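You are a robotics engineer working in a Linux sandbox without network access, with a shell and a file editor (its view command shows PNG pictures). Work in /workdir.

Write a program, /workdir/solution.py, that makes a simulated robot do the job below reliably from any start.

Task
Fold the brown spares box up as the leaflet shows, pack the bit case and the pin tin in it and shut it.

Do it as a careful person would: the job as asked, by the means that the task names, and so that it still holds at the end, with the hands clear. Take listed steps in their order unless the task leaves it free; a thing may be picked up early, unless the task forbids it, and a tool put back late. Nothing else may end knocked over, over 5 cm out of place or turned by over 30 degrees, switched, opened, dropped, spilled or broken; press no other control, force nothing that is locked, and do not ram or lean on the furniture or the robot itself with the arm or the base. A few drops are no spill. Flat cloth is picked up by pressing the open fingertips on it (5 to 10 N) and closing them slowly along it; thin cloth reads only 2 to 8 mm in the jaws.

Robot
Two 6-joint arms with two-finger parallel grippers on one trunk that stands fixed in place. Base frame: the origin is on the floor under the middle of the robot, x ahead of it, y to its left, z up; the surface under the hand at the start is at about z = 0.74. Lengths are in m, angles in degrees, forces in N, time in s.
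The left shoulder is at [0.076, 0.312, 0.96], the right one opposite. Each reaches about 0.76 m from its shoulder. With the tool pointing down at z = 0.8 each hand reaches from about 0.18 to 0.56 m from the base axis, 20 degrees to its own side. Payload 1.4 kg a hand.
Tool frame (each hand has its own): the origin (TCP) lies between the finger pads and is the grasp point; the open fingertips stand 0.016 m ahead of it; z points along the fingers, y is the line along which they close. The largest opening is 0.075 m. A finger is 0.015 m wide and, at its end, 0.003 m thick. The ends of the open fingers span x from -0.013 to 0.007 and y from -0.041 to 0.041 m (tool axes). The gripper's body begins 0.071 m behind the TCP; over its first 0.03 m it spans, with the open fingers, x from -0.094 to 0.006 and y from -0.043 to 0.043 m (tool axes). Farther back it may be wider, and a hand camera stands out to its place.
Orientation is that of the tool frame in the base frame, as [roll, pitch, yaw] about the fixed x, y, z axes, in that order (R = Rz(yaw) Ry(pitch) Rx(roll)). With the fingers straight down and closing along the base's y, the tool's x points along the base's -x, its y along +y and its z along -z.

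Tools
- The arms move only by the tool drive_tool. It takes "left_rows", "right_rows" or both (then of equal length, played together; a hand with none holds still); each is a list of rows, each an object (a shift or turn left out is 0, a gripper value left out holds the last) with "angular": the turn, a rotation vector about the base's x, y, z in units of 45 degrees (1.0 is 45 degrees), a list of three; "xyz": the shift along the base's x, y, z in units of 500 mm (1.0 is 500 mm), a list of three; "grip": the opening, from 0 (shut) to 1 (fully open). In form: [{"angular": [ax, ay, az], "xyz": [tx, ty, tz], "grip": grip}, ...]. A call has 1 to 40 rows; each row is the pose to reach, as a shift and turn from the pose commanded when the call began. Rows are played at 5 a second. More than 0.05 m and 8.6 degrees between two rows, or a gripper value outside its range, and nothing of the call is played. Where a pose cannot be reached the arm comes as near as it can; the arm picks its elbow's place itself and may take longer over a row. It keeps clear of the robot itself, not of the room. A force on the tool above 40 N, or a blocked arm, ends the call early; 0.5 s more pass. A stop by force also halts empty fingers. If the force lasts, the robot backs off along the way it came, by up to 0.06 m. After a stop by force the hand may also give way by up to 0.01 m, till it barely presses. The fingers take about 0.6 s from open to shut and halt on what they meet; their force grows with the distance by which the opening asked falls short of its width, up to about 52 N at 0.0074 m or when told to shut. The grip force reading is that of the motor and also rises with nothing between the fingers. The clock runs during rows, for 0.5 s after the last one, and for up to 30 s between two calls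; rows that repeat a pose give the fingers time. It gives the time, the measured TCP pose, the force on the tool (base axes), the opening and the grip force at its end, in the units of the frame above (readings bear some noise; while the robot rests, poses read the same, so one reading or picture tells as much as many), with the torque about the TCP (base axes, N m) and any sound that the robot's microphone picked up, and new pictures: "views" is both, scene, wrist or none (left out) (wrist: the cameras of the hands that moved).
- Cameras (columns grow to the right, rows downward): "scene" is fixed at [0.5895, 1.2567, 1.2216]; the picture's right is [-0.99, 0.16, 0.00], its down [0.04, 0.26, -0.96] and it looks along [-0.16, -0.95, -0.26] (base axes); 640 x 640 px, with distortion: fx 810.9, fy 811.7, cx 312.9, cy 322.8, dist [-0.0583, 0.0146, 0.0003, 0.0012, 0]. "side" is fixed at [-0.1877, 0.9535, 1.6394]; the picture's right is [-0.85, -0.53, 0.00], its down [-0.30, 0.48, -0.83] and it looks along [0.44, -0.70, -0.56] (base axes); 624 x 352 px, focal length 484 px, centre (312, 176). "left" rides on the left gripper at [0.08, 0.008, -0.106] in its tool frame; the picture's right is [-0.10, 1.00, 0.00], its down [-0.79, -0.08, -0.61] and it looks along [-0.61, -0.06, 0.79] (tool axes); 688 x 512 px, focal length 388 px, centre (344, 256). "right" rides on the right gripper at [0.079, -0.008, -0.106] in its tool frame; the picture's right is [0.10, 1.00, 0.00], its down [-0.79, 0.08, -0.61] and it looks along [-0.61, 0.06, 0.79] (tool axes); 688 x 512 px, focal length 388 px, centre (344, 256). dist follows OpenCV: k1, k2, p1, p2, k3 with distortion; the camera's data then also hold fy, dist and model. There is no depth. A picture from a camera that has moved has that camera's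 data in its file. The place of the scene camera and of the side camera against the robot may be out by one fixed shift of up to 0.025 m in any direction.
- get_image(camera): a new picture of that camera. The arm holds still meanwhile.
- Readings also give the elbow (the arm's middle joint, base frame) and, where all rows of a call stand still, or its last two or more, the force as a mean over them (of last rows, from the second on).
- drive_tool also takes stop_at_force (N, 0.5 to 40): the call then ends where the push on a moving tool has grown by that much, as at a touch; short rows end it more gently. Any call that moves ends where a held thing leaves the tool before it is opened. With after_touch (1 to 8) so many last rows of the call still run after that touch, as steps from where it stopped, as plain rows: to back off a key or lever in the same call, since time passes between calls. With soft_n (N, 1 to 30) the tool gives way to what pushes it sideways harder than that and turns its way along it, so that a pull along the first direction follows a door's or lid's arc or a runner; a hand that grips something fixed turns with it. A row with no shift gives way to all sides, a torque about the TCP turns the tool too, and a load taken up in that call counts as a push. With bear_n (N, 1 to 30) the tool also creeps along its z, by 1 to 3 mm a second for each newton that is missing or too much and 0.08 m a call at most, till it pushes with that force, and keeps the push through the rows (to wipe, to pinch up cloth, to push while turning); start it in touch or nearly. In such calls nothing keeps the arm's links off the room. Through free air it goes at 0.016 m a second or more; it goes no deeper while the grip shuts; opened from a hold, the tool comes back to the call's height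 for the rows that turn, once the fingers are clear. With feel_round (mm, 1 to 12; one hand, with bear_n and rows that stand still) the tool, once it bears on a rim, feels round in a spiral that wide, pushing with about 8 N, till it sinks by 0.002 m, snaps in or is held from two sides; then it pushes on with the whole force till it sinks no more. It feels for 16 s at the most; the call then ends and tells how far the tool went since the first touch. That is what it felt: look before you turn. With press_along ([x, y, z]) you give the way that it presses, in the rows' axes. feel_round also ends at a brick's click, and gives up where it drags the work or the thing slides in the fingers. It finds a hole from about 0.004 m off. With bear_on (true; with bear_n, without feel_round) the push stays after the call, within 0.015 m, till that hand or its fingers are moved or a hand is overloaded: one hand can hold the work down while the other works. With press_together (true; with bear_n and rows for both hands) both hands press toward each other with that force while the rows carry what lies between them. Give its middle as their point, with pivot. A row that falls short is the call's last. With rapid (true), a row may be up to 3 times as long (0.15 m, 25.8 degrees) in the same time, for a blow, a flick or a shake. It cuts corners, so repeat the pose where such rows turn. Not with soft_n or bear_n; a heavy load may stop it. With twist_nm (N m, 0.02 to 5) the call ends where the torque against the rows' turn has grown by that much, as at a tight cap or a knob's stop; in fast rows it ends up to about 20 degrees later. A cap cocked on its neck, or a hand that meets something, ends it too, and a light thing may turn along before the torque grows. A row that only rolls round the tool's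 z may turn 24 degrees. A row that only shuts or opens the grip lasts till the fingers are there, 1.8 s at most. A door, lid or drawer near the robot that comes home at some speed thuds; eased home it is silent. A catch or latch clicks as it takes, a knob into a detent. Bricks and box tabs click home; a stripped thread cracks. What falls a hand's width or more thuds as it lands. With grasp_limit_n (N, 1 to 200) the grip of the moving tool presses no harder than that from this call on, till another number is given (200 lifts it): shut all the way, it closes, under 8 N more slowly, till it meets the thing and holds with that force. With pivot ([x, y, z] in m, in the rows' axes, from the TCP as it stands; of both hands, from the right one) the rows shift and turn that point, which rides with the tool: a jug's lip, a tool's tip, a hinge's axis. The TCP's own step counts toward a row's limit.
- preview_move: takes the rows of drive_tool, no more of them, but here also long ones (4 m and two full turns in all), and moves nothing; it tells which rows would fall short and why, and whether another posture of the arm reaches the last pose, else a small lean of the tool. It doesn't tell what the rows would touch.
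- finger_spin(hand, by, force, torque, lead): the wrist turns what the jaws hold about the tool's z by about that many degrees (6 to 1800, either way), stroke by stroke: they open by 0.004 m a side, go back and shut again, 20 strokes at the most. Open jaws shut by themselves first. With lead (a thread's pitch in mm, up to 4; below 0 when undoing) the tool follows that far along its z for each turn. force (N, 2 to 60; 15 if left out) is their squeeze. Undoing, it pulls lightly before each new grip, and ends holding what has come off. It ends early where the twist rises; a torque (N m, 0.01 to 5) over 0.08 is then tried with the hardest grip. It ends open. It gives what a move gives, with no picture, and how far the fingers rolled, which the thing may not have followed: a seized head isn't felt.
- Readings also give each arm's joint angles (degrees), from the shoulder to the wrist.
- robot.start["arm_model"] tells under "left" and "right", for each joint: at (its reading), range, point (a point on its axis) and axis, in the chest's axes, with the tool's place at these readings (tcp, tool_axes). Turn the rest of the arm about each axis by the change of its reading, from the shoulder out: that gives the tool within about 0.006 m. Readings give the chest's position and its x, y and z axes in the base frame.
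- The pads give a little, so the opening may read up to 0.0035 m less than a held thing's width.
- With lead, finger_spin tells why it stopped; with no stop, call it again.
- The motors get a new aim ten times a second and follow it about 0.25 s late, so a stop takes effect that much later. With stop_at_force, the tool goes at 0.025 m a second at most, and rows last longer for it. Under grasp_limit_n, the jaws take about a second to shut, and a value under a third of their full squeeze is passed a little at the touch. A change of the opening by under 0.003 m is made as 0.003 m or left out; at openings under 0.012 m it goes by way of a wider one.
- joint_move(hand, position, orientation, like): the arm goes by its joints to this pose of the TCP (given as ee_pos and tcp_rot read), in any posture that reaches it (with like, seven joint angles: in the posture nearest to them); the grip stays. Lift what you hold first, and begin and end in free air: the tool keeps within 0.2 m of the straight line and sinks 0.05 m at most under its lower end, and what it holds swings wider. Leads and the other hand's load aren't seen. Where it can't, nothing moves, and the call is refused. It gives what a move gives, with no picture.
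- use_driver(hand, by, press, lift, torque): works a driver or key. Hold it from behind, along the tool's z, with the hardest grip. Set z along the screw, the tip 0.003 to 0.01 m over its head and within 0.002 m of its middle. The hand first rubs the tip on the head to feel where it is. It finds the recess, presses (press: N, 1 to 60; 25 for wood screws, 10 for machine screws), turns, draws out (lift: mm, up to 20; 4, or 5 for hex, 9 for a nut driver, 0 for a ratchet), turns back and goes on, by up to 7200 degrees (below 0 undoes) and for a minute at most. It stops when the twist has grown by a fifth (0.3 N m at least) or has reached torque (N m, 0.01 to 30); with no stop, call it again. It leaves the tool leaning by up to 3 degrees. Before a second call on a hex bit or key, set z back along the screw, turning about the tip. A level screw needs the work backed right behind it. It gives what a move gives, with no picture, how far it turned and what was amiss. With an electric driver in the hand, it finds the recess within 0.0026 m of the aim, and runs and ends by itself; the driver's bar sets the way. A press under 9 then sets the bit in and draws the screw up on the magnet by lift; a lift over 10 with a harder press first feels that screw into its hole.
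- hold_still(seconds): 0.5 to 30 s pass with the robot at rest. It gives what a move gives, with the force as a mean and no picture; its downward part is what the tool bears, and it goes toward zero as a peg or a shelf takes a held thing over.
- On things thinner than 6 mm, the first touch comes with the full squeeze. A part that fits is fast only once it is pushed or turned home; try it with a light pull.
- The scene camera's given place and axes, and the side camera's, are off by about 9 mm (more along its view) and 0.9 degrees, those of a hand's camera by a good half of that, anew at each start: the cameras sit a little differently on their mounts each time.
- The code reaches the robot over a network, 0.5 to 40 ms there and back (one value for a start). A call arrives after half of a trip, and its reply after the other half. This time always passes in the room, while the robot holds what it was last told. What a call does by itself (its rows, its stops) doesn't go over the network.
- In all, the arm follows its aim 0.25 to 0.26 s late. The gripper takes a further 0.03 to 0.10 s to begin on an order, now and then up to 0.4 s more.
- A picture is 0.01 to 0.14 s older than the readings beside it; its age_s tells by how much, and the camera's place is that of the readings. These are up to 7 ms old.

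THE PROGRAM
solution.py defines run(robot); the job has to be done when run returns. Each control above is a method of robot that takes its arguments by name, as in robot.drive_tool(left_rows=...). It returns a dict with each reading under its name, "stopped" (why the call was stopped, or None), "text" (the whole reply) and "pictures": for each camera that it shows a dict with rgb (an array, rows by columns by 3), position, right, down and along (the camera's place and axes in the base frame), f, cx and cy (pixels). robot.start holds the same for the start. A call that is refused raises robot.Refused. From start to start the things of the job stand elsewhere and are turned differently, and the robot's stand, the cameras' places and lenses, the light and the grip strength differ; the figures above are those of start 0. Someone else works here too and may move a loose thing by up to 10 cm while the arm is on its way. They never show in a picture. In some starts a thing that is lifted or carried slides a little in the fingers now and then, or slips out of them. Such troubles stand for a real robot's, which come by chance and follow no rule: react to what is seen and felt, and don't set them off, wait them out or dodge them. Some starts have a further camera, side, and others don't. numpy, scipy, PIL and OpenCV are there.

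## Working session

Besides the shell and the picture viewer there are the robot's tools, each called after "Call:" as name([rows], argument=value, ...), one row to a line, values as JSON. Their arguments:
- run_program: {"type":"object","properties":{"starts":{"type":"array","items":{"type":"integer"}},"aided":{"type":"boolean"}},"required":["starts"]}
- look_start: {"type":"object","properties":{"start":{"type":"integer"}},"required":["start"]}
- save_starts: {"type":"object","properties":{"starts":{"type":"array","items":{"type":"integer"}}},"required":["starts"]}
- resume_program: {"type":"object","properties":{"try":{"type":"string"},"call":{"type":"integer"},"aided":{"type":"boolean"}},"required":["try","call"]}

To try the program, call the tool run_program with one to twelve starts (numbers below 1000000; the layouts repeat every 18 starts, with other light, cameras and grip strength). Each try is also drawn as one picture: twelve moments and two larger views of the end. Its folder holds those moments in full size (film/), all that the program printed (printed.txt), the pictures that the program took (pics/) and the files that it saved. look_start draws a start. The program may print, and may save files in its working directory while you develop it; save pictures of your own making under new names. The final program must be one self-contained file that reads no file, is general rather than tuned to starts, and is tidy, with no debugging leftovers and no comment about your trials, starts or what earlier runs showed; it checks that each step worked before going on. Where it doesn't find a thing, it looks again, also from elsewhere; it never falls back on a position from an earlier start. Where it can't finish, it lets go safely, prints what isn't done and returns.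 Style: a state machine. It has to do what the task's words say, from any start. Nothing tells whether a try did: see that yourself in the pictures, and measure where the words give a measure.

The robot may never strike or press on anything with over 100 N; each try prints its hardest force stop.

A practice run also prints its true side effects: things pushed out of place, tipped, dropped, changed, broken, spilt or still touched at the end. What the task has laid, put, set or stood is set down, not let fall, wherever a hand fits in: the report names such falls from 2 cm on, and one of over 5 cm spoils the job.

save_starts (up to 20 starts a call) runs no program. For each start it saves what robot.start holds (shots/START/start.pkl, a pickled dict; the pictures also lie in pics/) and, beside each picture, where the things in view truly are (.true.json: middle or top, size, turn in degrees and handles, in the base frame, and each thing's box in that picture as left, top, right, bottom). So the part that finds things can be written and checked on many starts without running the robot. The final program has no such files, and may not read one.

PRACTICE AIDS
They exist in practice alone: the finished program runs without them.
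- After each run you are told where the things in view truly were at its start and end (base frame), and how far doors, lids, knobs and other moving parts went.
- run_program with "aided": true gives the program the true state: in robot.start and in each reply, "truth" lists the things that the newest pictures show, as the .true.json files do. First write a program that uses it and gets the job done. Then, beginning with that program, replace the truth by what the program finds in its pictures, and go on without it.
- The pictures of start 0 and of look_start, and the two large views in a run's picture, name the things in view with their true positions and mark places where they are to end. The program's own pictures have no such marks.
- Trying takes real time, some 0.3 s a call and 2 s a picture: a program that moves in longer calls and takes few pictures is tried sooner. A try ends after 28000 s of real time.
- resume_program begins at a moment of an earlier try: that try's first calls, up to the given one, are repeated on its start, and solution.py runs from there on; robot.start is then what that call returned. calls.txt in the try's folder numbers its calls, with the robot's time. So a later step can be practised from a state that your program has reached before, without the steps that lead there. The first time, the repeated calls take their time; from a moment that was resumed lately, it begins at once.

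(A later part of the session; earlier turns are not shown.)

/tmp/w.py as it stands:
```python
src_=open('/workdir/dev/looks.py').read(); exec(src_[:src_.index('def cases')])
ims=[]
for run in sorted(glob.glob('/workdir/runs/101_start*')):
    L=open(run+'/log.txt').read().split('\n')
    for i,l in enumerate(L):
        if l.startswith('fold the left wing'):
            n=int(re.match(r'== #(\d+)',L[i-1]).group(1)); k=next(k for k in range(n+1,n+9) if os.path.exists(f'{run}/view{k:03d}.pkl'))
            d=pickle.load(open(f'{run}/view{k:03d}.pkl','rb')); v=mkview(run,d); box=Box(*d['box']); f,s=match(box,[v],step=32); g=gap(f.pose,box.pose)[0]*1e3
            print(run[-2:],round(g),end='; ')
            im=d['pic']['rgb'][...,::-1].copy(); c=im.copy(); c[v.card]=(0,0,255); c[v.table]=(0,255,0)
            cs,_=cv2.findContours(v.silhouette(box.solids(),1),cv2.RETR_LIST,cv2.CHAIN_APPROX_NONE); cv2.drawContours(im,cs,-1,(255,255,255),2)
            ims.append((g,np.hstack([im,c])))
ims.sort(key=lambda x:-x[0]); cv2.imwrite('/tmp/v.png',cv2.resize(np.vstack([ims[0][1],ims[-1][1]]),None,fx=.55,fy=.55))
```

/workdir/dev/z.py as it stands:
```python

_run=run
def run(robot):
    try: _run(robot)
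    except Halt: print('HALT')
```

```bash
cd /workdir; cat src/6_fold.py
```

```text
# ---------------------------------------------------------------- folding

TRAY_PLACE = on_table(0.384, 0.087)       # where the box stands while its sides and front are folded up, ...
ROLL_PLACE = on_table(0.395, 0.083)       # ... while the front is rolled over, ...
LID_PLACE = on_table(0.34, 0.105, 7)      # ... and from then on
DRAG_SPOTS = ((0, 113), (48, 76), (-48, 76), (-83, 74), (-130, 68), (83, 74), (120, 70), (200, 70))


def swing(angle):
    """The back's and the lid's angles when the lid has been pushed this far round in all."""
    back = np.interp(angle, (73, 132, 145, 155, 165, 180), (40, 75, 82, 86, 88, 89))
    return {"back": back, "lid": angle - back}


class Folder(Bench):
    """The moves that fold the box. Creases spring back, so each is bent too far and held there."""

    lifted = frozenset()      # the sides that have been tipped up far enough for a finger to get under them
    unsquared = frozenset()   # the sides whose wings have been bent in, but are still to be squeezed square

    def at(self, spot, rot, opening=0.0, push=(0, 0, 0), at=(0, 0, 0)):
        return touch(self.box.pose, spot, rot, opening, push, at)

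    def reached(self, side):
        """Where the hand's working point has got to, in the box frame (mm)."""
        return apply(inv(self.box.pose) @ self.rig[side].tool, self.rig[side].way.point) / MM

    def tipping(self, point, axis, degrees):
        """The motion that turns the box about a line of its own frame."""
        return self.box.pose @ about(np.array(point) * MM, axis, degrees) @ inv(self.box.pose)

    def on_base(self, side, v):
        e = SIDES[side]
        return self.at((0, v, CARD), hand(-e * 25, 22, -e * 65))

    def beside(self, side, v, z, lean=36, push=(0, 0, 0)):
        e = SIDES[side]
        return self.at((0, e * v, z), turn(X, -e * lean) @ hand(0, 0.45 * lean), push=push)

    def hold_down(self, side, way, newtons):
        self.travel({side: way.up(77)})
        self.play({side: [way.up(12)]}, 0.2)
        self.play({side: [way, way.pressing(newtons)]}, 0.06)

    def let_go(self, side, opening=35):
        way = self.risen(side)
        self.play({side: [way, way.opened(opening)]}, grasp_limit_n=FULL_GRIP)
        self.lift(side)

    def grip(self, side, thickness, newtons=FULL_GRIP):
        """Shut the jaws on card."""
        self.play({side: [self.rig[side].way.opened(0)]}, hold=0.6, grasp_limit_n=newtons)
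        if not thickness - 2.6 < self.rig[side].opening < thickness + 5:
            raise Trouble(f"the {side} hand has missed the card")

    def shift(self, side, way, goal):
        """Slide the box to the goal with the hand that grips it. Gives the hand's new waypoint."""
        way = way.moved(goal @ inv(self.box.pose))
        self.play({side: [way.pressing(1)]}, 0.06, 15, 0.4)
        self.note_box(self.box.at(goal))
        return way

    def drag(self, goal):
        """Slide the flat blank to the goal under two fingers. To turn it, they stand near its panels' corners."""
        avoid, poses = self.obstacles(), [blend(self.box.pose, goal, s) for s in np.linspace(0, 1.04, 5)]
        spots = [np.array([apply(where, np.array((u, e * v, CARD)) * MM) for where in poses])
                 for side, e in SIDES.items() for u, v in DRAG_SPOTS if v < SIDE_FOLD or self.box[side + " side"] < 5]

        def track(side, path):
            for lean in (15, 5, 25, 35, 45):
                rot = turn(X, -SIDES[side] * 5) @ hand(0, lean, self.rig[side].facing(path.mean(0)) / 2)
                ways = [touch(pose(p=spot), (0, 0, 0), rot) for spot in path]
                if (self.fits(side, [ways[0].up(60), *ways, ways[-1].up(60)])
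                        and self.fits(side, [ways[0].up(60), ways[0].up(14)], avoid)):
                    return ways

        pairs = [(left, right) for left, right in permutations(spots, 2) if (left - right)[:, 1].min() > 0.125]
        for pair in sorted(pairs, key=lambda pair: np.linalg.norm((pair[0] - pair[1])[2] - Y * 0.225)):
            tracks = {side: track(side, path) for side, path in zip(SIDES, pair)}
            if all(tracks.values()):
                self.approach({side: ways[0].up(60) for side, ways in tracks.items()})
                self.haul(tracks, 11)
                self.lift(*SIDES, by=45)
                self.box = self.box.at(goal)
                return
        raise Trouble("the blank is out of reach")

    def lift_side(self, side):
        """Pinch a flat side's edge against a finger that stands on the base, and tip it up."""
        e, width = SIDES[side], 135 - SIDE_FOLD

        def pinch(tilt, span, opening, v=66):
            rot = turn(X, e * tilt) @ hand(0, 0.6 * max(0, tilt - 10) - 1)
            return self.at((0, e * v, CARD), rot, opening, (0, 0, -22), (3, -e * span / 2, 0))

        first = pinch(-4, WIDE, WIDE, 64)
        self.approach({side: first.pressing(0).up(67), OTHER[side]: self.beside(OTHER[side], 170, 130, 15)})
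        self.play({side: [first.pressing(0).up(12)]}, 0.15)
        self.play({side: [first.pressing(0).up(1), first]}, 0.05)
        closing = [pinch(-4, max(68, opening), opening) for opening in (72, 69, 66, 63, 57)]
        self.play({side: closing + [pinch(tilt, 68, 50) for tilt in np.arange(-4, -0.9, 0.5)]}, 0.05, hold=0,
                  grasp_limit_n=15)
        inside, path = self.rig[side].opening - width, []
        for angle in range(4, 60, 4):
            edge = inside + width * cos(angle), width * sin(angle) - CARD / 2
            if bearing(edge) < 24:
                tilt = bearing(edge)
                path.append(pinch(tilt, np.hypot(*edge), 50))
        self.play({side: path}, 0.08, 25, 0.6)
        if self.rig[side].squeeze > 3:
            self.lifted |= {side}
        wide = pinch(tilt, WIDE, WIDE)
        self.play({side: [wide, wide.pressing(0), wide.pressing(0).up(7), pinch(0, WIDE, WIDE).pressing(0).up(57)]},
                  grasp_limit_n=FULL_GRIP)

    def fold_side(self, side):
        e, other = SIDES[side], OTHER[side]

        def arc(angle, newtons=0.0, radius=30.0):
            c, s = cos(angle), sin(angle)
            return self.beside(side, SIDE_FOLD + radius * c + 3 * s, CARD / 2 + radius * s - 3 * c,
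                               push=(0, -e * newtons * s, newtons * c))

        hold = self.on_base(other, e * 5)
        self.approach({side: self.beside(side, 130, 70, 15), other: hold.up(77)})
        self.play({side: [self.beside(side, 151, 25, 28)], other: [hold.up(17)]}, 0.2)
        self.play({side: [self.beside(side, 145, 12), self.beside(side, 138, 2.5)],
                   other: [hold, hold.pressing(18)]}, 0.06)
        path = [arc(a, min(5, a / 8), max(30, 40 - a / 5)) for a in (*range(20, 136, 8), 138)]
        self.lifted -= {side}
        self.play({side: [self.beside(side, 131, 3), arc(12, 1, 38), *path[:4]]}, 0.05, hold=0)
        if e * self.reached(side)[1] > 127:
            raise Trouble(f"the finger has not got under the {side} side")
        self.play({side: path[4:]}, 0.05, hold=4)
        self.play({side: [arc(a) for a in range(135, 55, -15)] + [self.beside(side, 120, 60)]})
        self.lift(side, other)

    def on_ear(self, side, end, angle, radius):
        """The spot low on an ear's outside where a fingertip pushes it, and the push's direction."""
        name, k = f"{side} {end} ear", 1 if end == "back" else -1
        return self.box.on(name, (k * (EAR_FOLD + radius), SIDES[side] * 107, -6), {name: angle, side + " side": 82})

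    def fold_back_ear(self, side):
        """Push the ear round with the inner finger, and squeeze it against the side."""
        e = SIDES[side]

        def jaws(spot, angle, opening, push=(0, 0, 0)):
            rot = turn(X, -e * np.interp(angle, (0, 45, 85), (17, 26, 0))) @ hand(0, np.interp(angle, (0, 45), (14, 5)))
            return self.at(spot, rot, opening, push, (0, -e * opening / 2, 0))

        def ear(angle, newtons=0.0):
            spot, normal = self.on_ear(side, "back", angle, np.interp(angle, (15, 45, 75, 105), (36, 31, 31, 36)))
            return jaws(spot, angle, np.interp(angle, (40, 74), (0, 117 - e * spot[1])), normal * newtons)

        self.play({side: [ear(-25).up(60), ear(-25)]}, 0.15)
        self.play({side: [ear(a, 1.7 * (a > 0)) for a in range(-25, 76, 10)]}, 0.06, hold=0)
        self.play({side: [ear(a, 2) for a in range(85, 126, 10)]}, 0.06, hold=0)
        self.play({side: [jaws((37, e * 76, 18), 125, 16)]}, 0.02, hold=3)
        self.play({side: [ear(a) for a in range(120, 74, -15)] + [ear(75).up(60)]})

    def fold_front_ear(self, side):
        e = SIDES[side]

        def ear(angle, newtons=0.0):
            lean, toward, radius = (np.interp(angle, (0, 45, 90, 135), values) for values in
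                                    ((38, 31, 20, 12), (100, 66, 32, 35), (42, 41, 39, 36)))
            spot, normal = self.on_ear(side, "front", angle, radius)
            return self.at(spot, hand(-e * (110 + max(0, angle) / 9), lean, -e * toward), push=normal * newtons)

        self.play({side: [self.at((-60, e * 150, 110), hand(-e * 70, 20, -e * 90)), ear(-25).up(60), ear(-25)]}, 0.15)
        self.play({side: [ear(a, 2.6 * (a > 0)) for a in (*range(-25, 136, 12), 138)]}, 0.07, hold=3)
        self.play({side: [ear(a) for a in range(135, 44, -15)] + [ear(45).up(60)]}, 0.12)

    def fold_ears(self, side, ends):
        """Fold the side's ears at these ends in, and push the side upright again."""
        e, other = SIDES[side], OTHER[side]
        hold = self.on_base(other, -e * 50)
        self.approach({side: self.beside(side, 150, 110, 15), other: hold.up(77)})
        self.hold_down(other, hold, 20)
        for end in ends:
            (self.fold_front_ear if end == "front" else self.fold_back_ear)(side)
        outside = [self.beside(side, 130, 90, 25), self.beside(side, 125, 30, 25)]
        self.play({side: outside + [self.beside(side, 92, 30, 25, (0, -2 * e, 0))]}, 0.12, hold=1.6)
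        self.play({side: outside[::-1]}, 0.12)
        self.lift(other)

    def on_side(self, side, u, angle, lean):
        """The open jaws astride a standing side."""
        e = SIDES[side]
        spot, _ = self.box.on(side + " side", (u, e * 107, CARD / 2), {side + " side": angle})
        return self.at(spot, turn(X, -e * (90 - angle)) @ hand(0, lean), 30)

    def scoop(self, spot, angle, lean, push):
        """The left hand's lower finger under the left edge of a panel that has swung so far up
        (> 0: toward the robot), at this spot of the box frame."""
        rot = turn(Y, -angle / 3.5)
        tip = spot + rot @ (10 * sin(0.7 * angle), 0, -8)
        return self.at(np.maximum(tip, (-np.inf, -np.inf, 5.5)), rot @ turn(X, -60) @ hand(0, lean), WIDE, push,
                       (0, WIDE / 2, 0))

    def raise_front(self):
        """Tilt the box by its right side, slip a finger under the front and swing that up."""
        def arc(angle, share=1.0, v=76):
            radius, lean = 54 + 0.2 * max(0, angle - 30), np.interp(angle, (50, 90), (-14, -9))
            force = share * spring(angle) / (radius * MM)
            return self.scoop((-FOLD - radius * cos(angle), v, CARD / 2 + radius * sin(angle)), -angle, lean,
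                              (force * sin(angle), -share * angle / 30, force * cos(angle)))

        wall, outside = self.on_side("right", 0, self.box["right side"], 5), arc(0, 0, 114)
        self.approach({"right": wall.up(60), "left": outside.up(70)})
        self.play({"right": [wall], "left": [outside.up(10)]}, 0.15)
        self.grip("right", CARD)
        wall, pivot = wall.opened(0), self.box.on("right side", (0, -107, CARD / 2))[0]
        tilt = self.tipping((253, 0, 0), Y, 5) @ self.tipping(pivot, X, 18)
        self.play({"right": [wall.moved(tilt)], "left": [outside.up(6)]}, 0.05, 15)
        self.play({"left": [arc(0, 0).up(6)]}, 0.06)
        self.play({"right": [wall.up(5)]}, 0.04, 15)
        self.let_go("right", 30)
        self.hold_down("right", self.at((-12, -25, CARD), hand(45, 34, 80)), 24)
        self.play({"left": [arc(a) for a in (*range(24, 61, 9), 65, 71, 77, 83, 90)]}, 0.06, hold=4)
        self.play({"left": [arc(a, 0) for a in range(81, 53, -9)] + [arc(54, 0, 140), self.beside("left", 170, 110)]})
        self.lift("right")

    def roll_front(self):
        """Push the front upright, roll it over the ears, squeeze it flat and let its tabs into their slots."""
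        def jaws(spot, lean, opening, finger, push):
            return self.at(spot, turn(Y, -lean) @ hand(-90, 22), opening, push, (3, finger * opening / 2, 0))

        def curl(front, roll, lean, push, opening=0.0, away=0.0):
            spot, _ = self.box.on("inner", (INNER_FOLD - 24, 36, -away - 3 * cos(roll)),
                                  {"front": front, "top": roll / 2, "inner": roll / 2})
            return jaws(spot, lean, opening, 1, push)

        def cup(front, lean=36, opening=72, away=0.0):
            """The jaws round a front that is rolled already, but not latched."""
            spot, normal = self.box.on("front", (-FOLD - 37, 36, -away), {"front": front})
            way = jaws(spot, lean, opening, -1, normal * max(0, front - 52) / 10)
            return replace(way, point=way.point * (1, -1, 1))

        def squeeze(z, opening, lean, push):
            return jaws((-64, 36, z), lean, opening, -1, push)

        wall = self.take("right", self.on_side("right", 15, self.box["right side"], 3), CARD, FULL_GRIP, ROLL_PLACE)
        self.play({"right": [way.pressing(12) for way in (wall, self.on_side("right", 15, 88, 3).opened(0))]}, 0.05, 20)
        self.look({"right side": 88, "front": self.box["front"]}, ["left"])

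        front = self.box["front"]
        angles = np.linspace(front, 88, 6)
        if self.box["top"] + self.box["inner"] < 50:
            first = curl(front - 4, 0, 19, (0, 0, 0), away=12)
            moves = ([curl(a, 0, 24, (2.4 * (a - front) / (88 - front), 0, 0)) for a in angles],
                     [curl(88, a, 24, (3.8, 0, 0), 2.5 * a) for a in (5, 10, 15, 20)],
                     [curl(88, a, 23, (4.9 - a / 36, 0, (30 - a) / 8), 50) for a in range(30, 91, 10)])
        else:
            first = cup(front, away=10)
            moves = ([cup(a) for a in angles], [cup(88, 36, 40), cup(88, 20, 42)])
        self.travel({"left": first.moved(pose(p=(-0.026, 0, 0.06)))})
        self.play({"left": [first.moved(pose(p=(-0.017, 0, 0.022))), first]}, 0.12)
        for path in moves:
            self.play({"left": path}, 0.05, hold=0.4)
        if self.reached("left")[0] < -42:
            raise Trouble("the front has not rolled over")
        self.play({"left": [squeeze(28, 40, 15, (2, 0, -8)), squeeze(24, 36, 8, (1, 0, -6)),
                            squeeze(20, 33, 3, (0, 0, -4))]}, 0.04)
        self.play({"left": [squeeze(17, 26, 0, (0, 0, -3)), squeeze(15, 22, 0, (0, 0, -2)),
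                            squeeze(13, 10, 0, (0, 0, -2)).opened(0)]}, 0.01, hold=1)
        self.let_go("right", 30)
        self.seat_tabs()

    def seat_tabs(self):
        """Slacken the grip on the rolled front under the right hand's push, until its tabs slip home and click."""
        squeezing = self.rig["left"].way.pressing(5)
        top = self.at((self.reached("left")[0] + 9, -52, 47), hand(15, 30, 85))
        self.play({"right": [top.up(43), top.up(8)]})
        self.play({"right": [top.up(1), top.pressing(18)]}, 0.05, hold=0.6)
        for opening, newtons in ((0, 24), (0, 15), (0, 10), (0, 6), (14, FULL_GRIP), (0, FULL_GRIP)) * 3:
            self.play({"left": [squeezing.opened(opening)]}, hold=1, grasp_limit_n=newtons)
            if self.latched:
                break
        way = self.risen("left")
        self.play({"left": [way, way.opened(30 if self.latched else 60)]}, grasp_limit_n=FULL_GRIP)
        self.lift(*SIDES, by=60)

    def take(self, side, way, thickness, newtons, goal):
        """Come down on a wall, grip it and slide the box to the goal. Gives the hand's waypoint."""
        self.approach({side: way.up(65)})
        self.play({side: [way]}, 0.12)
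        self.grip(side, thickness, newtons)
        return self.shift(side, way.opened(0), goal)

    def grab_front(self, lean=35):
        return self.take("right", self.at((-58.3, -50, 24), hand(90, lean), 35), 3 * CARD, 16, LID_PLACE)

    def slide(self, goal):
        """Take the box to the goal by a standing side, which spares the front's tabs."""
        motion, avoid = goal @ inv(self.box.pose), self.obstacles()
        for u, lean, side in product((-10, 20, -30), (5, 17, -7, 30), self.standing_sides()):
            way = self.on_side(side, u, self.box[side + " side"], lean).up(7)
            ways = [way.up(65), way, way.moved(motion), way.moved(motion).up(65)]
            if self.fits(side, ways) and self.fits(side, [way.up(65), way.up(35)], avoid):
                self.park(OTHER[side])
                self.take(side, way, CARD, FULL_GRIP, goal)
                return self.let_go(side, 30)
        raise Trouble("the box is out of reach")

    def standing_sides(self):
        return [side for side in SIDES if self.box[side + " side"] > 55]

    def raise_back(self):
        """Tilt the box by its front, slip a finger under the lid and swing lid and back up."""
        def arc(angle, share=1.0, v=108):
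            lid = min(angle / 4, 15) + max(0, angle - 105)
            force = share * (spring(angle - lid) / 0.105 if angle <= 105 else spring(lid) / 0.062)
            spot, _ = self.box.on("lid", (FOLD + 105, v, CARD / 2), {"back": angle - lid, "lid": lid})
            return self.scoop(spot, angle, 10, (-force * sin(angle), -share * angle / 60, force * cos(angle)))

        front, outside = self.grab_front(), arc(0, 0, 143)
        self.travel({"left": outside.up(70)})
        self.play({"left": [outside.up(10)], "right": [front.moved(self.tipping((-63, 0, 0), Y, -9))]}, 0.15, 30)
        self.play({"left": [outside.up(5), arc(0, 0).up(5)]}, 0.06)
        self.play({"left": [arc(15)], "right": [front.pressing(12)]}, 0.04, 15)
        self.play({"left": [arc(a) for a in (*range(20, 61, 10), *range(70, 116, 9))]}, 0.08, hold=3)
        self.play({"left": [arc(a, 0) for a in range(105, 55, -10)] + [arc(55, 0, 160), self.beside("left", 180, 140)]})
        self.let_go("right")

    def astride(self, side, panel, spot, slant, angles=None, push=(0, 0, 0)):
        """The shut jaws on both faces of a panel, come from its far edge at a slant from the hand's side."""
        e, motion = SIDES[side], self.box.local(panel, angles)
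        rot = motion[:3, :3] @ turn(Z, e * slant) @ ((0, 0, -1), (e, 0, 0), (0, -e, 0))
        return self.at(apply(motion, np.array(spot) * (1, e, 1) * MM) / MM, rot, 0, push)

    def on_wing(self, side, angles=None, push=(0, 0, 0)):
        return self.astride(side, side + " wing", (LID_FOLD + 75, WING_FOLD + 21, CARD / 2), 38, angles, push)

    def leftward(self, way, mm):
        return way.moved(pose(p=self.box.pose[:3, 1] * mm * MM))

    def crease_lid(self):
        """Tilt the box until the left wing is in reach, and bend the lid against the back by it."""
        back, lid = self.box["back"], self.box["lid"]

        def bent(angle, share=1.0):
            force = share * spring(angle, 2 * WING_FOLD) / (WALL * MM)
            return self.on_wing("left", {"lid": angle}, (force * sin(back), 0, -force * cos(back)))

        front, tilt = self.grab_front(), pose(p=X * 0.012) @ self.tipping((-63, 0, 0), Y, -25)
        self.play({"right": [front.moved(tilt).pressing(3)]}, 0.15)
        rot = self.on_wing("left", {"lid": lid + 8}).pose[:3, :3]
        wing = Way(tilt @ pose(rot, self.on_wing("left").pose[:3, 3]), 50)
        self.travel({"left": self.leftward(wing, 40)})
        self.play({"left": [wing]}, 0.08)
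        self.grip("left", CARD)
        self.play({"left": [bent(30)], "right": [replace(front, push=self.box.pose[:3, :3] @ (-2, 0, -12))]}, 0.08, 25)
        self.play({"left": [bent(45), bent(64)]}, 0.08, 25, 3)
        self.play({"left": [bent(52, 0.6), bent(40, 0.2), bent(32, 0)]}, 0.08, 25)
        way = self.risen("left").opened(30)
        self.play({"left": [way, way.back(50)]})
        self.let_go("right")

    def twist_wing(self, side):
        def wing(angle):
            return self.on_wing(side, {side + " wing": angle})

        first = self.on_wing(side).opened(50)
        self.travel({side: first.back(40)})
        self.play({side: [first]}, 0.08)
        self.grip(side, CARD)
        self.unsquared |= {side}
        self.play({side: [wing(a) for a in np.linspace(self.box[side + " wing"], 134, 13)]}, hold=3)
        self.play({side: [wing(a) for a in np.linspace(134, 80, 6)] + [wing(80).opened(25)]
                   + [wing(a).opened(35).back(50) for a in (80, 60, 40, 20)]})

    def squeeze_wing(self, side, out, slant):
        """Push a standing wing inward with a fingertip, so far out on the lid, and squeeze it flat
        against the lid. The other hand, which holds the lid, takes up the push."""
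        def jaws(v, before, behind, push=(0, 0), out=out):
            push = self.box.local("lid")[:3, :3] @ (0, -SIDES[side] * push[0], push[1])
            return self.astride(side, "lid", (LID_FOLD + out, v, (before - behind) / 2), slant, None,
                                push).opened(before + behind)

        inward = [jaws(97, 26, 13), jaws(90, 28, 14, (1.2, 0)), jaws(82, 26, 11, (2.5, -0.5)),
                  jaws(72, 22, 5, (3.5, -0.5)), jaws(64, 17, 2, (4, 0)), jaws(58, 12, 0, (4, 0))]
        hold = self.rig[OTHER[side]].way
        against = [replace(hold, push=-way.push, point=apply(inv(hold.pose) @ way.pose, way.point)) for way in inward]
        self.rig.reset(side)
        self.play({side: [jaws(118, 25, 13)]})
        self.play({side: inward, OTHER[side]: against}, 0.03)
        self.play({side: [inward[-1].opened(0)]}, hold=1.4, grasp_limit_n=12)
        if CARD < self.rig[side].opening < 6 * CARD:
            self.unsquared -= {side}
        leave = [jaws(60, 25, 0), jaws(62, 42, 0), jaws(62, 50, 7), jaws(112, 50, 7, out=2 * out - 12)]
        self.play({side: leave, OTHER[side]: [hold]}, 0.08, grasp_limit_n=FULL_GRIP)

    def square_wing(self, side):
        """Squeeze a wing once more while the other hand holds the lid by the folded flap."""
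        other = OTHER[side]
        hold = self.astride(other, "flap", (FLAP_FOLD + 16, 45, CARD / 2), 50).opened(50)
        self.approach({side: self.beside(side, 170, 150, 25), other: hold.back(44)})
        self.play({other: [hold]}, 0.08)
        self.grip(other, CARD)
        self.squeeze_wing(side, 48, 67)
        self.unclamp(other)

    def on_lid(self, side):
        """The waypoints from which, and on which, this hand clamps the lid clear of the wing."""
        hold = self.astride(side, "lid", (FLAP_FOLD - 10, 47 if self.box[side + " wing"] > 30 else 58, CARD / 2), 63)
        return [hold.opened(50).back(44), hold.opened(50)]

    def clamp(self, side):
        self.play({side: self.on_lid(side)[1:]}, 0.08)
        self.grip(side, CARD)

    def unclamp(self, side):
        way = self.rig[side].way.opened(30)
        self.play({side: [way, way.back(44)]})

    def hand_over(self, taker):
        self.travel({taker: self.on_lid(taker)[0]})
        self.clamp(taker)
        self.unclamp(OTHER[taker])

    def rock(self, side, degrees):
        """Tilt the box about the foot of its front by the clamped lid."""
        way, motions = self.rig[side].way, [self.tipping((-63, 0, 0), Y, s * degrees) for s in (0.5, 1)]
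        self.play({side: [way.moved(motion) for motion in motions]}, 0.08, 25)
        self.box = self.box.at(motions[-1] @ self.box.pose)

    def fold_wing(self, side):
        """Tilt the box into reach by its lid, with the other hand if that has room, and have that hand hold it.
        A twist sets the wing nearly square, and a squeeze so square that it will pass inside the side."""
        other, tilt = OTHER[side], self.box["back"] + self.box["lid"] - 100
        lifter = max(other, side, key=lambda arm: min(0.015, self.leeway(self.on_lid(arm)[0].hull())))
        self.approach({OTHER[lifter]: self.beside(OTHER[lifter], 130, 190, 15), lifter: self.on_lid(lifter)[0]})
        self.clamp(lifter)
        self.rock(lifter, tilt)
        if lifter == side:
            self.hand_over(other)
        if side not in self.unsquared:
            self.twist_wing(side)
        self.squeeze_wing(side, 76, 60)
        self.box = self.box.bent({side + " wing": 89})
        if lifter == side:
            self.hand_over(side)
        self.rock(lifter, -tilt)
        self.unclamp(lifter)

    def fold_flap(self):
        """Tilt the box until the flap is in reach, and twist that in, giving with the lid."""
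        back, lid = self.box["back"], self.box["lid"]

        def flap(angle):
            give = np.clip(143 - back - lid - 0.8 * angle, 51 - back - lid, 0) / 2
            return self.astride("left", "flap", (FLAP_FOLD + 14, 40, CARD / 2), 28,
                                {"back": back + give, "lid": lid + give, "flap": angle})

        front, tilt = self.grab_front(lean=45), self.tipping((-63, 0, 0), Y, -12)
        self.play({"right": [front.moved(tilt).pressing(3)]})
        first = flap(self.box["flap"]).moved(tilt).opened(50)
        self.travel({"left": self.leftward(first, 65)})
        self.play({"left": [first]}, 0.08)
        self.grip("left", CARD)
        angles = np.linspace(self.box["flap"] + 18, 112, 11)
        self.play({"left": [flap(a) for a in angles], "right": [front.pressing(10)]}, hold=4)
        last = flap(62).opened(30)
        self.play({"left": [flap(a) for a in np.linspace(112, 62, 6)] + [last, last.back(50)]})
        self.lift("left", by=50)
        self.let_go("right")

    def ridge(self, angle, flap, share=0.0, away=0.0, wide=None, newtons=0.0):
        """The right hand's jaws across the ridge between lid and flap, bending the flap that far in;
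        or, with `wide` (opening, lean), only the finger on the lid."""
        angles = {**swing(angle), "flap": flap}
        lid, lid_normal = self.box.on("lid", (FLAP_FOLD - 22, -5, -away - (0 if wide else 3)), angles)
        tip, flap_normal = self.box.on("flap", (FLAP_FOLD + 21, -5, -away), angles)
        lever = (tip - self.box.on("lid", (LID_FOLD, 0, 0), angles)[0]) * MM
        fu, fz = share * np.linalg.solve([flap_normal[::2], (-lever[2], lever[0])],
                                         (0.195 * max(0, flap - 60), spring(angles["lid"], 2 * WING_FOLD)))
        opening, lean = wide or (np.linalg.norm(lid - tip), bearing((lid - tip)[::2]))
        return self.at(lid, turn(Y, -lean) @ hand(90, 30), opening, (fu, 0, fz) + newtons * lid_normal,
                       (3, -opening / 2, 0))

    def backstop(self, away=0.0, newtons=0.0):
        return self.at((68 + away, -5, 33), hand(-75, 32, -125), push=(-newtons, 0, 0))

    def shut(self):
        """Hold the box down by a corner and swing the lid over; then back it from behind,
        bend the flap in behind the front and press it home."""
        def swinging(angle, away=0.0):
            wide = 72, np.interp(angle, (75, 130), (12, 0))
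            return self.ridge(angle, 62, away=away, wide=wide, newtons=0.02 * (angle - rest))

        def check(angle, u):
            """The finger on the lid must have got this far, or a wing has come down on a side."""
            if self.reached("right")[0] > u:
                self.unsquared = frozenset(SIDES)
                self.play({"right": [swinging(a) for a in np.linspace(angle, rest, 9)] + [first, first.back(70)]}, 0.06)
                raise Trouble("the lid has stuck")

        rest = self.box["back"] + self.box["lid"]
        first = swinging(rest, 16 + 45 * cos(rest))
        corner = self.at((-55.5, 78, 47), hand(-80, 48, -86), 4, at=(6, 0, 0))
        self.approach({"left": corner.up(60), "right": first.back(70)})
        self.play({"left": [corner.up(8)], "right": [first]})
        self.play({"left": [corner.up(1), corner.pressing(15)]}, 0.05)
        self.play({"right": [swinging(angle) for angle in np.linspace(rest, 138, 9)]}, 0.06, hold=0.4)
        check(138, 5)
        self.play({"left": [corner, corner.up(5).back(50)], "right": [swinging(138), swinging(142)]})
        self.play({"left": [self.beside("left", 150, 120)], "right": [swinging(149)]}, 0.12, hold=0.4)
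        check(149, -7)
        self.play({"left": [self.backstop(14).up(70), self.backstop(14)]}, 0.12)
        self.play({"left": [self.backstop()], "right": [self.ridge(149, 62, newtons=1)]}, 0.04)
        tuck = ([self.ridge(149, flap, 0.45) for flap in (70, 80, 88, 95, 100, 104)]
                + [self.ridge(angle, 104, 0.45) for angle in (152, 157, 160, 163, 165, 167)])
        self.play({"right": tuck, "left": [self.backstop(0, max(0, way.push @ self.box.pose[:3, 0] - 1))
                                           for way in tuck]}, 0.03, 15)
        home = [self.ridge(167, 104, wide=wide, newtons=2) for wide in ((35, 15), (42, -6))]
        home += [self.ridge(angle, 90, wide=(42, -6), newtons=n) for angle, n in ((174, 3), (178, 3.5))]
        self.play({"right": home, "left": [self.backstop(0, 1)]}, 0.03, 15, 2)
        self.play({"left": [self.backstop(8)]})
        self.lift(*SIDES)
        self.play({side: [self.leftward(self.risen(side), 60 * e)] for side, e in SIDES.items()}, 0.15)
```

```bash
cd /workdir; cat src/7_pack.py; cat src/1_math.py; cat /tmp/z.py
```

```text
# ---------------------------------------------------------------- packing

SLOTS = {"bit case": -35, "pin tin": 37}                  # v of each item's place in the box
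HOMES = {"left": (0.35, 0.34), "right": (0.35, -0.11)}    # where each hand has things best in reach
PACKING_LEANS = (15, 7, 22, 29)                           # those that keep the hand off lid and front
HOVER, LOW, HIGH = 70, 14, 53                             # heights of looking, carrying and passing the walls, mm


def raised(where, mm):
    return pose(p=Z * mm * MM) @ where


def holding(where, lean):
    """The open jaws across an item."""
    return touch(where, (0, 0, 3.5 + 7 * sin(lean)), hand(0, lean), WIDE - 3)


class Packer(Bench):
    """The moves that fetch the items, park them and put them in the box. A plan is
    the hand to use, its waypoints from hovering over the item on, and the skill to use them."""

    def packed(self, name):
        """Whether the item lies in its own half of the box."""
        if not self.inside(name):
            return False
        u, v, _ = apply(inv(self.box.pose), item_solid(name, self.items[name])).T / MM
        v = v * np.sign(SLOTS[name])
        return -54 < u.min() and u.max() < 58 and -8 < v.min() and v.max() < 81

    def in_the_way(self, name, zone):
        return (name in self.items and not self.inside(name)
                and (footprint([item_solid(name, self.items[name])]) & zone).any())

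    def hands_for(self, name):
        return sorted(SIDES, key=lambda side: np.linalg.norm(self.items[name][:2, 3] - self.rig[side].points[0, :2]))

    def clear(self, name, poses, height):
        """Whether the item can pass through these poses at this height (mm)."""
        solids = self.box.solids() + [item_solid(other, self.items[other]) for other in self.items if other != name]
        blocked = footprint([solid for solid in solids if solid[:, 2].max() > TABLE + (height - 4) * MM])
        blocked = (distance_to(blocked) < 0.008) | (self.room < 0.008)
        blocked &= distance_to(footprint([item_solid(name, poses[0])])) > 0.008
        swept = [item_solid(name, blend(a, b, s)) for a, b in zip(poses, poses[1:]) for s in np.linspace(0, 1, 12)]
        return not (footprint(swept) & blocked).any()

    def grips(self, side, where, leans, avoid):
        """An item's poses, either way round, and the leans in which this hand can take it."""
        for lean, flip in product(leans, (0, 180)):
            way = holding(where @ pose(turn(Z, flip)), lean)
            if self.fits(side, [way, way.up(HOVER)], avoid):
                yield where @ pose(turn(Z, flip)), lean

    def towpaths(self, name, side, ends, avoid):
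        """The waypoints on which a fingertip on the item's top can tow it to one of the ends."""
        start = self.items[name]
        facing = self.rig[side].facing(start[:3, 3])

        def on_top(where, along, lean, turned, aside):
            return touch(pose(p=apply(where, X * along * MM)), (0, 0, ITEMS[name][2] + 2),
                         hand(facing + turned, lean, facing + aside))

        def coming(along, lean, *turns):
            return [on_top(start, along, 0.65 * lean, *turns).back(90).opened(WIDE), on_top(start, along, lean, *turns)]

        postures = product((0, 17, -17), (20, 32, 42, 52, 8, 62), (0, 60, -60, 100, -100), (0, 35, -35, 70, -70))
        postures = islice((posture for posture in postures if self.fits(side, coming(*posture)[::-1], avoid)), 16)
        for end, (along, lean, *turns) in product(ends, postures):
            there = on_top(end, along, 20, *turns)
            ways = [*coming(along, lean, *turns), there, there.up(HOVER).opened(WIDE)]
            if self.fits(side, ways[:0:-1], avoid):
                yield ways

    def plan_packing(self, name):
        avoid = self.obstacles(name)
        for side in self.hands_for(name):
            slot, over, beside = (self.box.pose @ pose(p=np.array(spot) * MM) for spot in
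                                  ((0, SLOTS[name], CARD), (-8, SLOTS[name], HIGH), (10, SIDES[side] * 155, 0)))
            for where, lean in self.grips(side, self.items[name], PACKING_LEANS, avoid):
                if self.inside(name):
                    route = [raised(where, HIGH)]
                else:
                    height = LOW if self.clear(name, [where, beside], LOW) else HIGH
                    route = [raised(where, height), raised(beside, height), raised(beside, HIGH)]
                ways = [holding(stop, lean) for stop in (*route, over, raised(slot, 32), slot)]
                narrow = [way.opened(ITEMS[name][1]) for way in ways]
                if self.fits(side, narrow[:-2], avoid) and self.fits(side, narrow[-3:]):
                    ways = [holding(where, lean).up(HOVER), holding(where, lean), *ways]
                    return side, ways, partial(self.carry, into_box=True)
        return self.plan_parking(name, footprint([]))

    def plan_parking(self, name, zone):
        """Take the item as near to a hand's home as can be, outside the zone: carried, or else towed."""
        avoid, start = self.obstacles(name), self.items[name]
        others = [item_solid(other, self.items[other]) for other in self.items if other != name]
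        space = np.min([distance_to(footprint(self.box.solids() + others)), distance_to(zone) + 0.02, self.room], 0)
        for side in self.hands_for(name):
            spots = np.array(list(product(np.arange(0.23, 0.58, 0.02), np.arange(-0.45, 0.55, 0.02))))
            spots = spots[(look_up(space, spots) > 0.065) & (SIDES[side] * (spots[:, 1] - self.box.pose[1, 3]) > 0)]
            spots = sorted(spots, key=lambda spot: np.linalg.norm(spot - HOMES[side]))
            for where, lean in self.grips(side, start, (15, 5, 27, 38), avoid):
                for spot, turned in product(spots[:25], (0, 40, -40, 80, -80)):
                    end = on_table(*spot, self.rig[side].facing(spot) + turned)
                    ways = [holding(where, lean).up(HOVER)] + [holding(stop, lean) for stop in
                                                               (where, raised(where, LOW), raised(end, LOW), end)]
                    if (self.fits(side, [holding(end, 15).up(HOVER), holding(end, 15)], avoid)
                            and self.clear(name, [where, end], LOW) and self.fits(side, ways[2:], avoid)):
                        return side, ways, self.carry
            ends = (on_table(*spot, yaw_of(start)) for spot in spots if np.linalg.norm(spot - start[:2, 3]) > 0.03)
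            ends = islice((end for end in ends if self.clear(name, [start, end], 0)), 25)
            ends = sorted(ends, key=lambda end: not any(self.grips(side, end, PACKING_LEANS[:2], avoid)))
            if ways := next(self.towpaths(name, side, ends, avoid), None):
                return side, ways, self.tow
        raise Trouble(f"no way to take the {name}")

    def sight(self, name, side):
        """Note the item from where the hand is or else from either side of there; forget it if it isn't seen."""
        way, avoid = self.risen(side), self.obstacles()
        misfit = self.note_item(name, [self.rig.view(side)])
        for turned in (60, -60):
            path = [way, way.up(30), way.up(30).moved(about(way.pose[:3, 3], Z, turned))]
            if misfit > 16 and self.fits(side, path, avoid):
                self.play({side: path}, hold=0.4)
                misfit = self.note_item(name, [self.rig.view(side)])
                self.play({side: path[::-1]})
        if misfit > 16:
            self.items.pop(name)
            raise Trouble(f"the {name} is not where it was")

    def move(self, name, plan):
        """Hover over the item until a picture from there bears the plan out, and follow that."""
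        for _ in range(4):
            (side, ways, skill), expected = plan(), self.items[name]
            self.park(OTHER[side])
            self.travel({side: ways[0]})
            self.sight(name, side)
            for found in (self.items[name], self.items[name] @ pose(turn(Z, 180))):
                distance, angle = gap(found, expected)
                if distance < 0.009 and angle < 8:
                    skill(name, side, [way.moved(found @ inv(expected)) for way in ways[:2]] + ways[2:])
                    return self.sight(name, side)
        raise Trouble(f"no steady view of the {name}")

    def carry(self, name, side, ways, into_box=False):
        """Grip the item at the second waypoint and let it go at the last."""
        width, arm = ITEMS[name][1], self.rig[side]
        pick, *path = (way.opened(width - 16) for way in ways[1:])
        self.play({side: ways[:2]}, 0.12)
        self.play({side: [pick]}, hold=0.8, grasp_limit_n=30)
        held = arm.opening
        if abs(held - width) > 6:
            raise Trouble(f"the {name} is not in the jaws")
        try:
            for way in path:
                if into_box and way is path[-2]:
                    self.confirm(side)
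                self.play({side: [way]}, 0.04 if way is path[-1] else 0.14, carrying=True)
                if arm.opening < width - 6:
                    raise Trouble(f"the {name} has slipped out")
        except Trouble:
            self.items.pop(name)
            if arm.opening > width - 6:
                self.put_back(side, pick)
            raise
        loose = ways[-1].opened(held + 10)
        self.play({side: [loose, loose, loose.up(25), loose.up(HOVER).opened(held + 20)]}, grasp_limit_n=FULL_GRIP)

    def put_back(self, side, pick):
        """Take what the hand holds back to where it was picked up, and lower it until it rests on something."""
        self.rig.relax(side)
        now, over = self.rig[side].way.opened(pick.opening), pick.up(HIGH + CARD)
        self.play({side: [now.up((over.pose - now.pose)[2, 3] / MM), over]}, carrying=True)
        self.play({side: [pick]}, 0.03, carrying=True, stop_at_force=8)

    def tow(self, name, side, ways):
        _, a, b, away = ways
        self.haul({side: [a, b]}, 8)
        self.play({side: [away]}, 0.12)

    def find(self, name):
        """Look for an item: over the whole table, then from close by at each part of it."""
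        if self.note_item(name, self.survey()) < 30:
            return
        for side, spot in product(SIDES, product((0.3, 0.58), (0.12, 0.36))):
            target = np.array(spot) * (1, SIDES[side])
            way = viewpoint(target, self.rig[side].facing(target), 0.5 * target[0] - 0.05, 0.36)
            if self.fits(side, [way], self.obstacles()):
                self.park(OTHER[side])
                self.travel({side: way})
                if self.note_item(name, [self.rig.view(side)]) < 30:
                    return


"""Fold the spares box, pack the bit case and the pin tin in it and shut it.

The hand cameras are calibrated on the flat blank and then follow a hinged model
of the box. The job is a state machine: every state has a test on what was last
seen and felt, and the first state whose test fails is the one to run.
"""
import re
from collections import Counter
from contextlib import suppress
from dataclasses import dataclass, field, replace
from functools import partial
from itertools import islice, permutations, product
from typing import Callable

import cv2
import numpy as np
from scipy.ndimage import map_coordinates
from scipy.spatial import cKDTree
from scipy.spatial.transform import Rotation

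MM = 1e-3
TABLE = 0.74
SIDES = {"left": 1, "right": -1}
OTHER = {"left": "right", "right": "left"}
X, Y, Z = np.eye(3)
DOWN = np.diag([-1.0, 1.0, -1.0])


class Trouble(Exception):
    """A step did not go as planned."""


class Shortfall(Trouble):
    """A hand has not got as far as it was sent."""


# ---------------------------------------------------------------- geometry

def unit(v):
    v = np.asarray(v, float)
    return v / np.linalg.norm(v)


def sin(degrees):
    return np.sin(np.radians(degrees))


def cos(degrees):
    return np.cos(np.radians(degrees))


def bearing(v):
    return np.degrees(np.arctan2(v[1], v[0]))


def wrap(degrees):
    return (degrees + 180) % 360 - 180


def expm(v):
    """Rotation matrix of a rotation vector."""
    return cv2.Rodrigues(np.array(v, float))[0]


def logm(r):
    return Rotation.from_matrix(r).as_rotvec()


def turn(axis, degrees):
    return expm(unit(axis) * np.radians(degrees))


def squared(m):
    u, _, v = np.linalg.svd(m)
    return u @ v


def pose(r=None, p=(0, 0, 0)):
    t = np.eye(4)
    if r is not None:
        t[:3, :3] = r
    t[:3, 3] = p
    return t


def inv(t):
    return pose(t[:3, :3].T, -t[:3, :3].T @ t[:3, 3])


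def apply(t, points):
    return np.asarray(points, float) @ t[:3, :3].T + t[:3, 3]


def twist(x):
    return pose(expm(x[3:6]), x[:3])


def about(point, axis, degrees):
    """The motion that turns space about a line."""
    r = turn(axis, degrees)
    return pose(r, point - r @ point)


def blend(a, b, s):
    r = expm(s * logm(b[:3, :3] @ a[:3, :3].T)) @ a[:3, :3]
    return pose(r, a[:3, 3] + s * (b[:3, 3] - a[:3, 3]))


def gap(a, b):
    """Distance (m) and angle (degrees) between two poses."""
    return (np.linalg.norm(a[:3, 3] - b[:3, 3]),
            np.degrees(np.linalg.norm(logm(a[:3, :3] @ b[:3, :3].T))))


def robust_fit(residuals, spread):
    """The parameters, expected within `spread` of zero, that make the residuals least; outliers count less."""
    x = np.zeros(len(spread))
    for step in range(6):
        misses = residuals(x)
        if step < 2:
            rates = np.array([(residuals(x + nudge) - misses) / 1e-5 for nudge in np.eye(len(x)) * 1e-5])
        weighted = rates / (1 + (step >= 2) * (misses / 3) ** 2)
        x = x - np.linalg.solve(weighted @ rates.T + np.diag(spread ** -2), weighted @ misses + x / spread ** 2)
    return x


def on_table(x, y, yaw=0.0):
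    return pose(turn(Z, yaw), (x, y, TABLE))


def yaw_of(t):
    return bearing(t[:2, 0])


def hand(heading, lean=0.0, toward=None):
    """Tool orientation: fingers down, the camera looking along `heading`, then
    leant so that the tips point `lean` degrees to the bearing `toward`."""
    axis = np.cross(turn(Z, heading if toward is None else toward) @ X, Z)
    return turn(axis, lean) @ turn(Z, heading) @ DOWN


import glob,re,sys,numpy as np
for run in sorted(sum((glob.glob(f'/workdir/runs/{p}_*') for p in sys.argv[1:]),[])):
    try: L=open(run+'/log.txt').read()
    except: continue
    o={'l':[],'r':[]}; st=''
    for l in L.split('\n'):
        if l and l[0] not in ' =': st=l
        if re.match('fold the (left|right) (side up|ears)|put the box',st):
            for h,p,f in re.findall(r' ([lr]) \[([^\]]*)\] F\[([^\]]*)\]',l):
                p=list(map(float,p.split())); f=list(map(float,f.split()))
                if f[2]>12 and p[2]<14 and st.startswith('fold'): o[h].append(p[2]-3)
    print(run[14:],int(run.split('start')[1])%18,*[f"{h} {np.round(v,1)}" for h,v in o.items()],L.count('passed its limit')//2, re.findall(r'cal rms \S+ mean \S+ \d+',L)[-1:] )
```

```bash
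cd /workdir; python3 /tmp/z.py 125 124 122 121 120 119 118 | head -70; cat dev/w.py | head -120
```

```text
118_start118 10 l [-1.1 -1.5] r [-0.1 -0.4] 0 ['cal rms 0.99 mean 0.77 17']
118_start126 0 l [ 0.5 -0.1] r [0.2 0. ] 0 ['cal rms 0.95 mean 0.72 17']
118_start129 3 l [1.2 1.5] r [-2. -3.] 0 ['cal rms 0.92 mean 0.68 17']
118_start136 10 l [-2.1 -2.5] r [-0.8 -0.7] 0 ['cal rms 0.94 mean 0.74 18']
118_start139 13 l [0.4 0.5] r [1.1 0.1] 0 ['cal rms 1.02 mean 0.77 17']
118_start142 16 l [1.5 1.7] r [-1.7 -1.6] 1 ['cal rms 0.95 mean 0.72 18']
118_start143 17 l [2.1 1.8] r [2.5 1.9] 0 ['cal rms 0.81 mean 0.61 16']
118_start156 12 l [1.1 1.2] r [-1.4 -1.5] 0 ['cal rms 0.80 mean 0.59 16']
119_start142 16 l [] r [] 0 []
120_start142 16 l [] r [] 0 []
121_start142 16 l [] r [] 0 []
122_start142 16 l [] r [] 0 []
125_start155 11 l [5.4 5.5] r [-0.2  0.6] 0 ['cal rms 1.08 mean 0.80 17']
125_start165 3 l [0.7 0.9] r [-1.2 -0.6] 0 ['cal rms 0.99 mean 0.75 17']
125_start166 4 l [0.6 0.4] r [-2.7 -2.2] 0 ['cal rms 1.27 mean 0.92 18']
125_start167 5 l [-0.1 -0.1] r [0.1 0. ] 0 ['cal rms 1.01 mean 0.77 18']
125_start168 6 l [2.  2.4] r [-1.2 -1. ] 0 ['cal rms 0.95 mean 0.74 18']
125_start170 8 l [-0.5 -0.5] r [-0.4 -0.7] 0 ['cal rms 1.11 mean 0.88 18']
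125_start173 11 l [4.7 5.  4.8] r [-0.9  0.4] 2 ['cal rms 0.86 mean 0.68 16']
125_start191 11 l [3.6 3.7] r [0.  0.2] 0 ['cal rms 0.79 mean 0.59 14']

# ======== dev wrapper
import pickle, os, time
np.set_printoptions(linewidth=200,suppress=True,precision=1)
class Spy:
    NAMES={'front':'front wall','top':'wall top','inner':'inner wall','back':'back wall','flap':'lid flap','left wing':'left lid wing','right wing':'right lid wing'}
    def __init__(s,robot): s.r=robot; s.n=0; s.truth={}; s.start=robot.start; s.Refused=robot.Refused; s.t=0; s.off=None; s.seen={}; s.tr(robot.start)
    def tr(s,o):
        s.t=o.get('t',s.t)
        for t in o.get('truth') or []: s.truth[t['name'].replace('brown spares box','B')]=t
    def __getattr__(s,k):
        f=getattr(s.r,k)
        def g(**a):
            o=f(**a); s.n+=1; s.tr(o); s.last=o
            if k=='drive_tool':
                extra=[l for l in o['text'].split('\n') if not l.startswith(('t:','left_','right_','chest','head p','left joints allow','right joints allow','stops so far','stopped in'))]
                if extra or o['stopped']: print(f'  #{s.n} >>',o['stopped'],extra)
            return o
        return g
    def ang(s,n): return s.truth.get('B '+s.NAMES.get(n,n),{}).get('now',0)
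    def pose(s,n='B'):
        b=s.truth[n]; T=on_table(*b['centre'][:2],b['yaw']+90*(n=='B'))
        return T if s.off is None else s.off@T
    def changes(s):
        o=' '.join(''.join(w[0] for w in k[2:].split())+'=%.0f'%t['now'] for k,t in sorted(s.truth.items()) if 'now' in t and abs(t['now']-s.seen.get(k,0))>=1.5)
        s.seen.update({k:t['now'] for k,t in s.truth.items() if 'now' in t and abs(t['now']-s.seen.get(k,0))>=1.5}); return o
    def boxerr(s,B):
        if 'B' not in s.truth: return ''
        d=inv(B)@s.pose(); return 'box[%.0f %.0f %.0f]'%(*(d[:2,3]*1000),yaw_of(d))+(' t%s'%s.truth['B']['tilt'] if s.truth['B']['tilt'] else '')
def short(n): return ''.join(w[0] for w in n.split()) if ' ' in n else n
def spy_on(job,spy):
    rig=job.rig; play0=Rig.play; keep=[]
    def play(paths,*a,**k):
        try: return play0(rig,paths,*a,**k)
        finally:
            if job.box is not None and job.calibrated:
                o=[]
                for h in paths:
                    A=rig[h]; T=inv(job.box.pose)@A.tool
                    if T[2,3]<.17 and (VERBOSE or A.way.push.any()): o.append(f"{h[0]} {apply(T,A.way.point)*1000} F{np.round(job.box.pose[:3,:3].T@spy.last[h+'_force']).astype(int)} w{A.opening:.1f}/{spy.last[h+'_gripper_force']:.0f}")
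                c=spy.changes()
                if o or c: print(f'  #{spy.n}',*o,c,spy.boxerr(job.box.pose))
    job.play=rig.play=play
    def view(side):
        v=Rig.view(rig,side); p=spy.last['pictures'][side]
        pickle.dump(dict(pic={k:p[k] for k in('rgb','f','cx','cy')},eye=v.eye,q=v.q,side=side,truth=spy.truth,off=spy.off,box=job.box and (job.box.pose,job.box.angles)),open(f'view{spy.n:03d}.pkl','wb')); return v
    rig.view=view
    def look(expected=None,*a,**k):
        spy.looks=spy.__dict__.get("looks",0)+1
        r=type(job).look(job,expected,*a,**k); b=job.box
        print(f'  #{spy.n} t={spy.t:.0f} saw {b.pose[:2,3]*1000} {yaw_of(b.pose):.1f}',spy.boxerr(b.pose),' '.join(f'{short(n)}={b[n]:.0f}/{spy.ang(n):.0f}' for n in expected or ()),spy.changes()); return r
    job.look=look
def save(job,spy):
    d={k:v for k,v in job.__dict__.items() if k not in('rig','play','look','box','states','attempt')}
    arms={h:{**a.__dict__,'way':a.way.__dict__} for h,a in job.rig.arms.items()}
    pickle.dump(dict(d=d,arms=arms,box=job.box and job.box.__dict__,clicks=job.rig.clicks,spy={k:getattr(spy,k) for k in('n','truth','off','seen')}),open(f'state{spy.n}.pkl','wb'))
def load(job,spy,f):
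    S=pickle.load(open(f,'rb')); job.__dict__.update(S['d']); job.rig.clicks=S.get('clicks',0); job.box=Box(**S['box']); spy.__dict__.update(S['spy'])
    for h,a in S['arms'].items(): a['mount_error']=a['mount_error'] if a['mount_error'].ndim==2 else twist(a['mount_error']); job.rig[h].__dict__.update(a); job.rig[h].way=Way(**a['way']); job.rig[h].adrift=False
```

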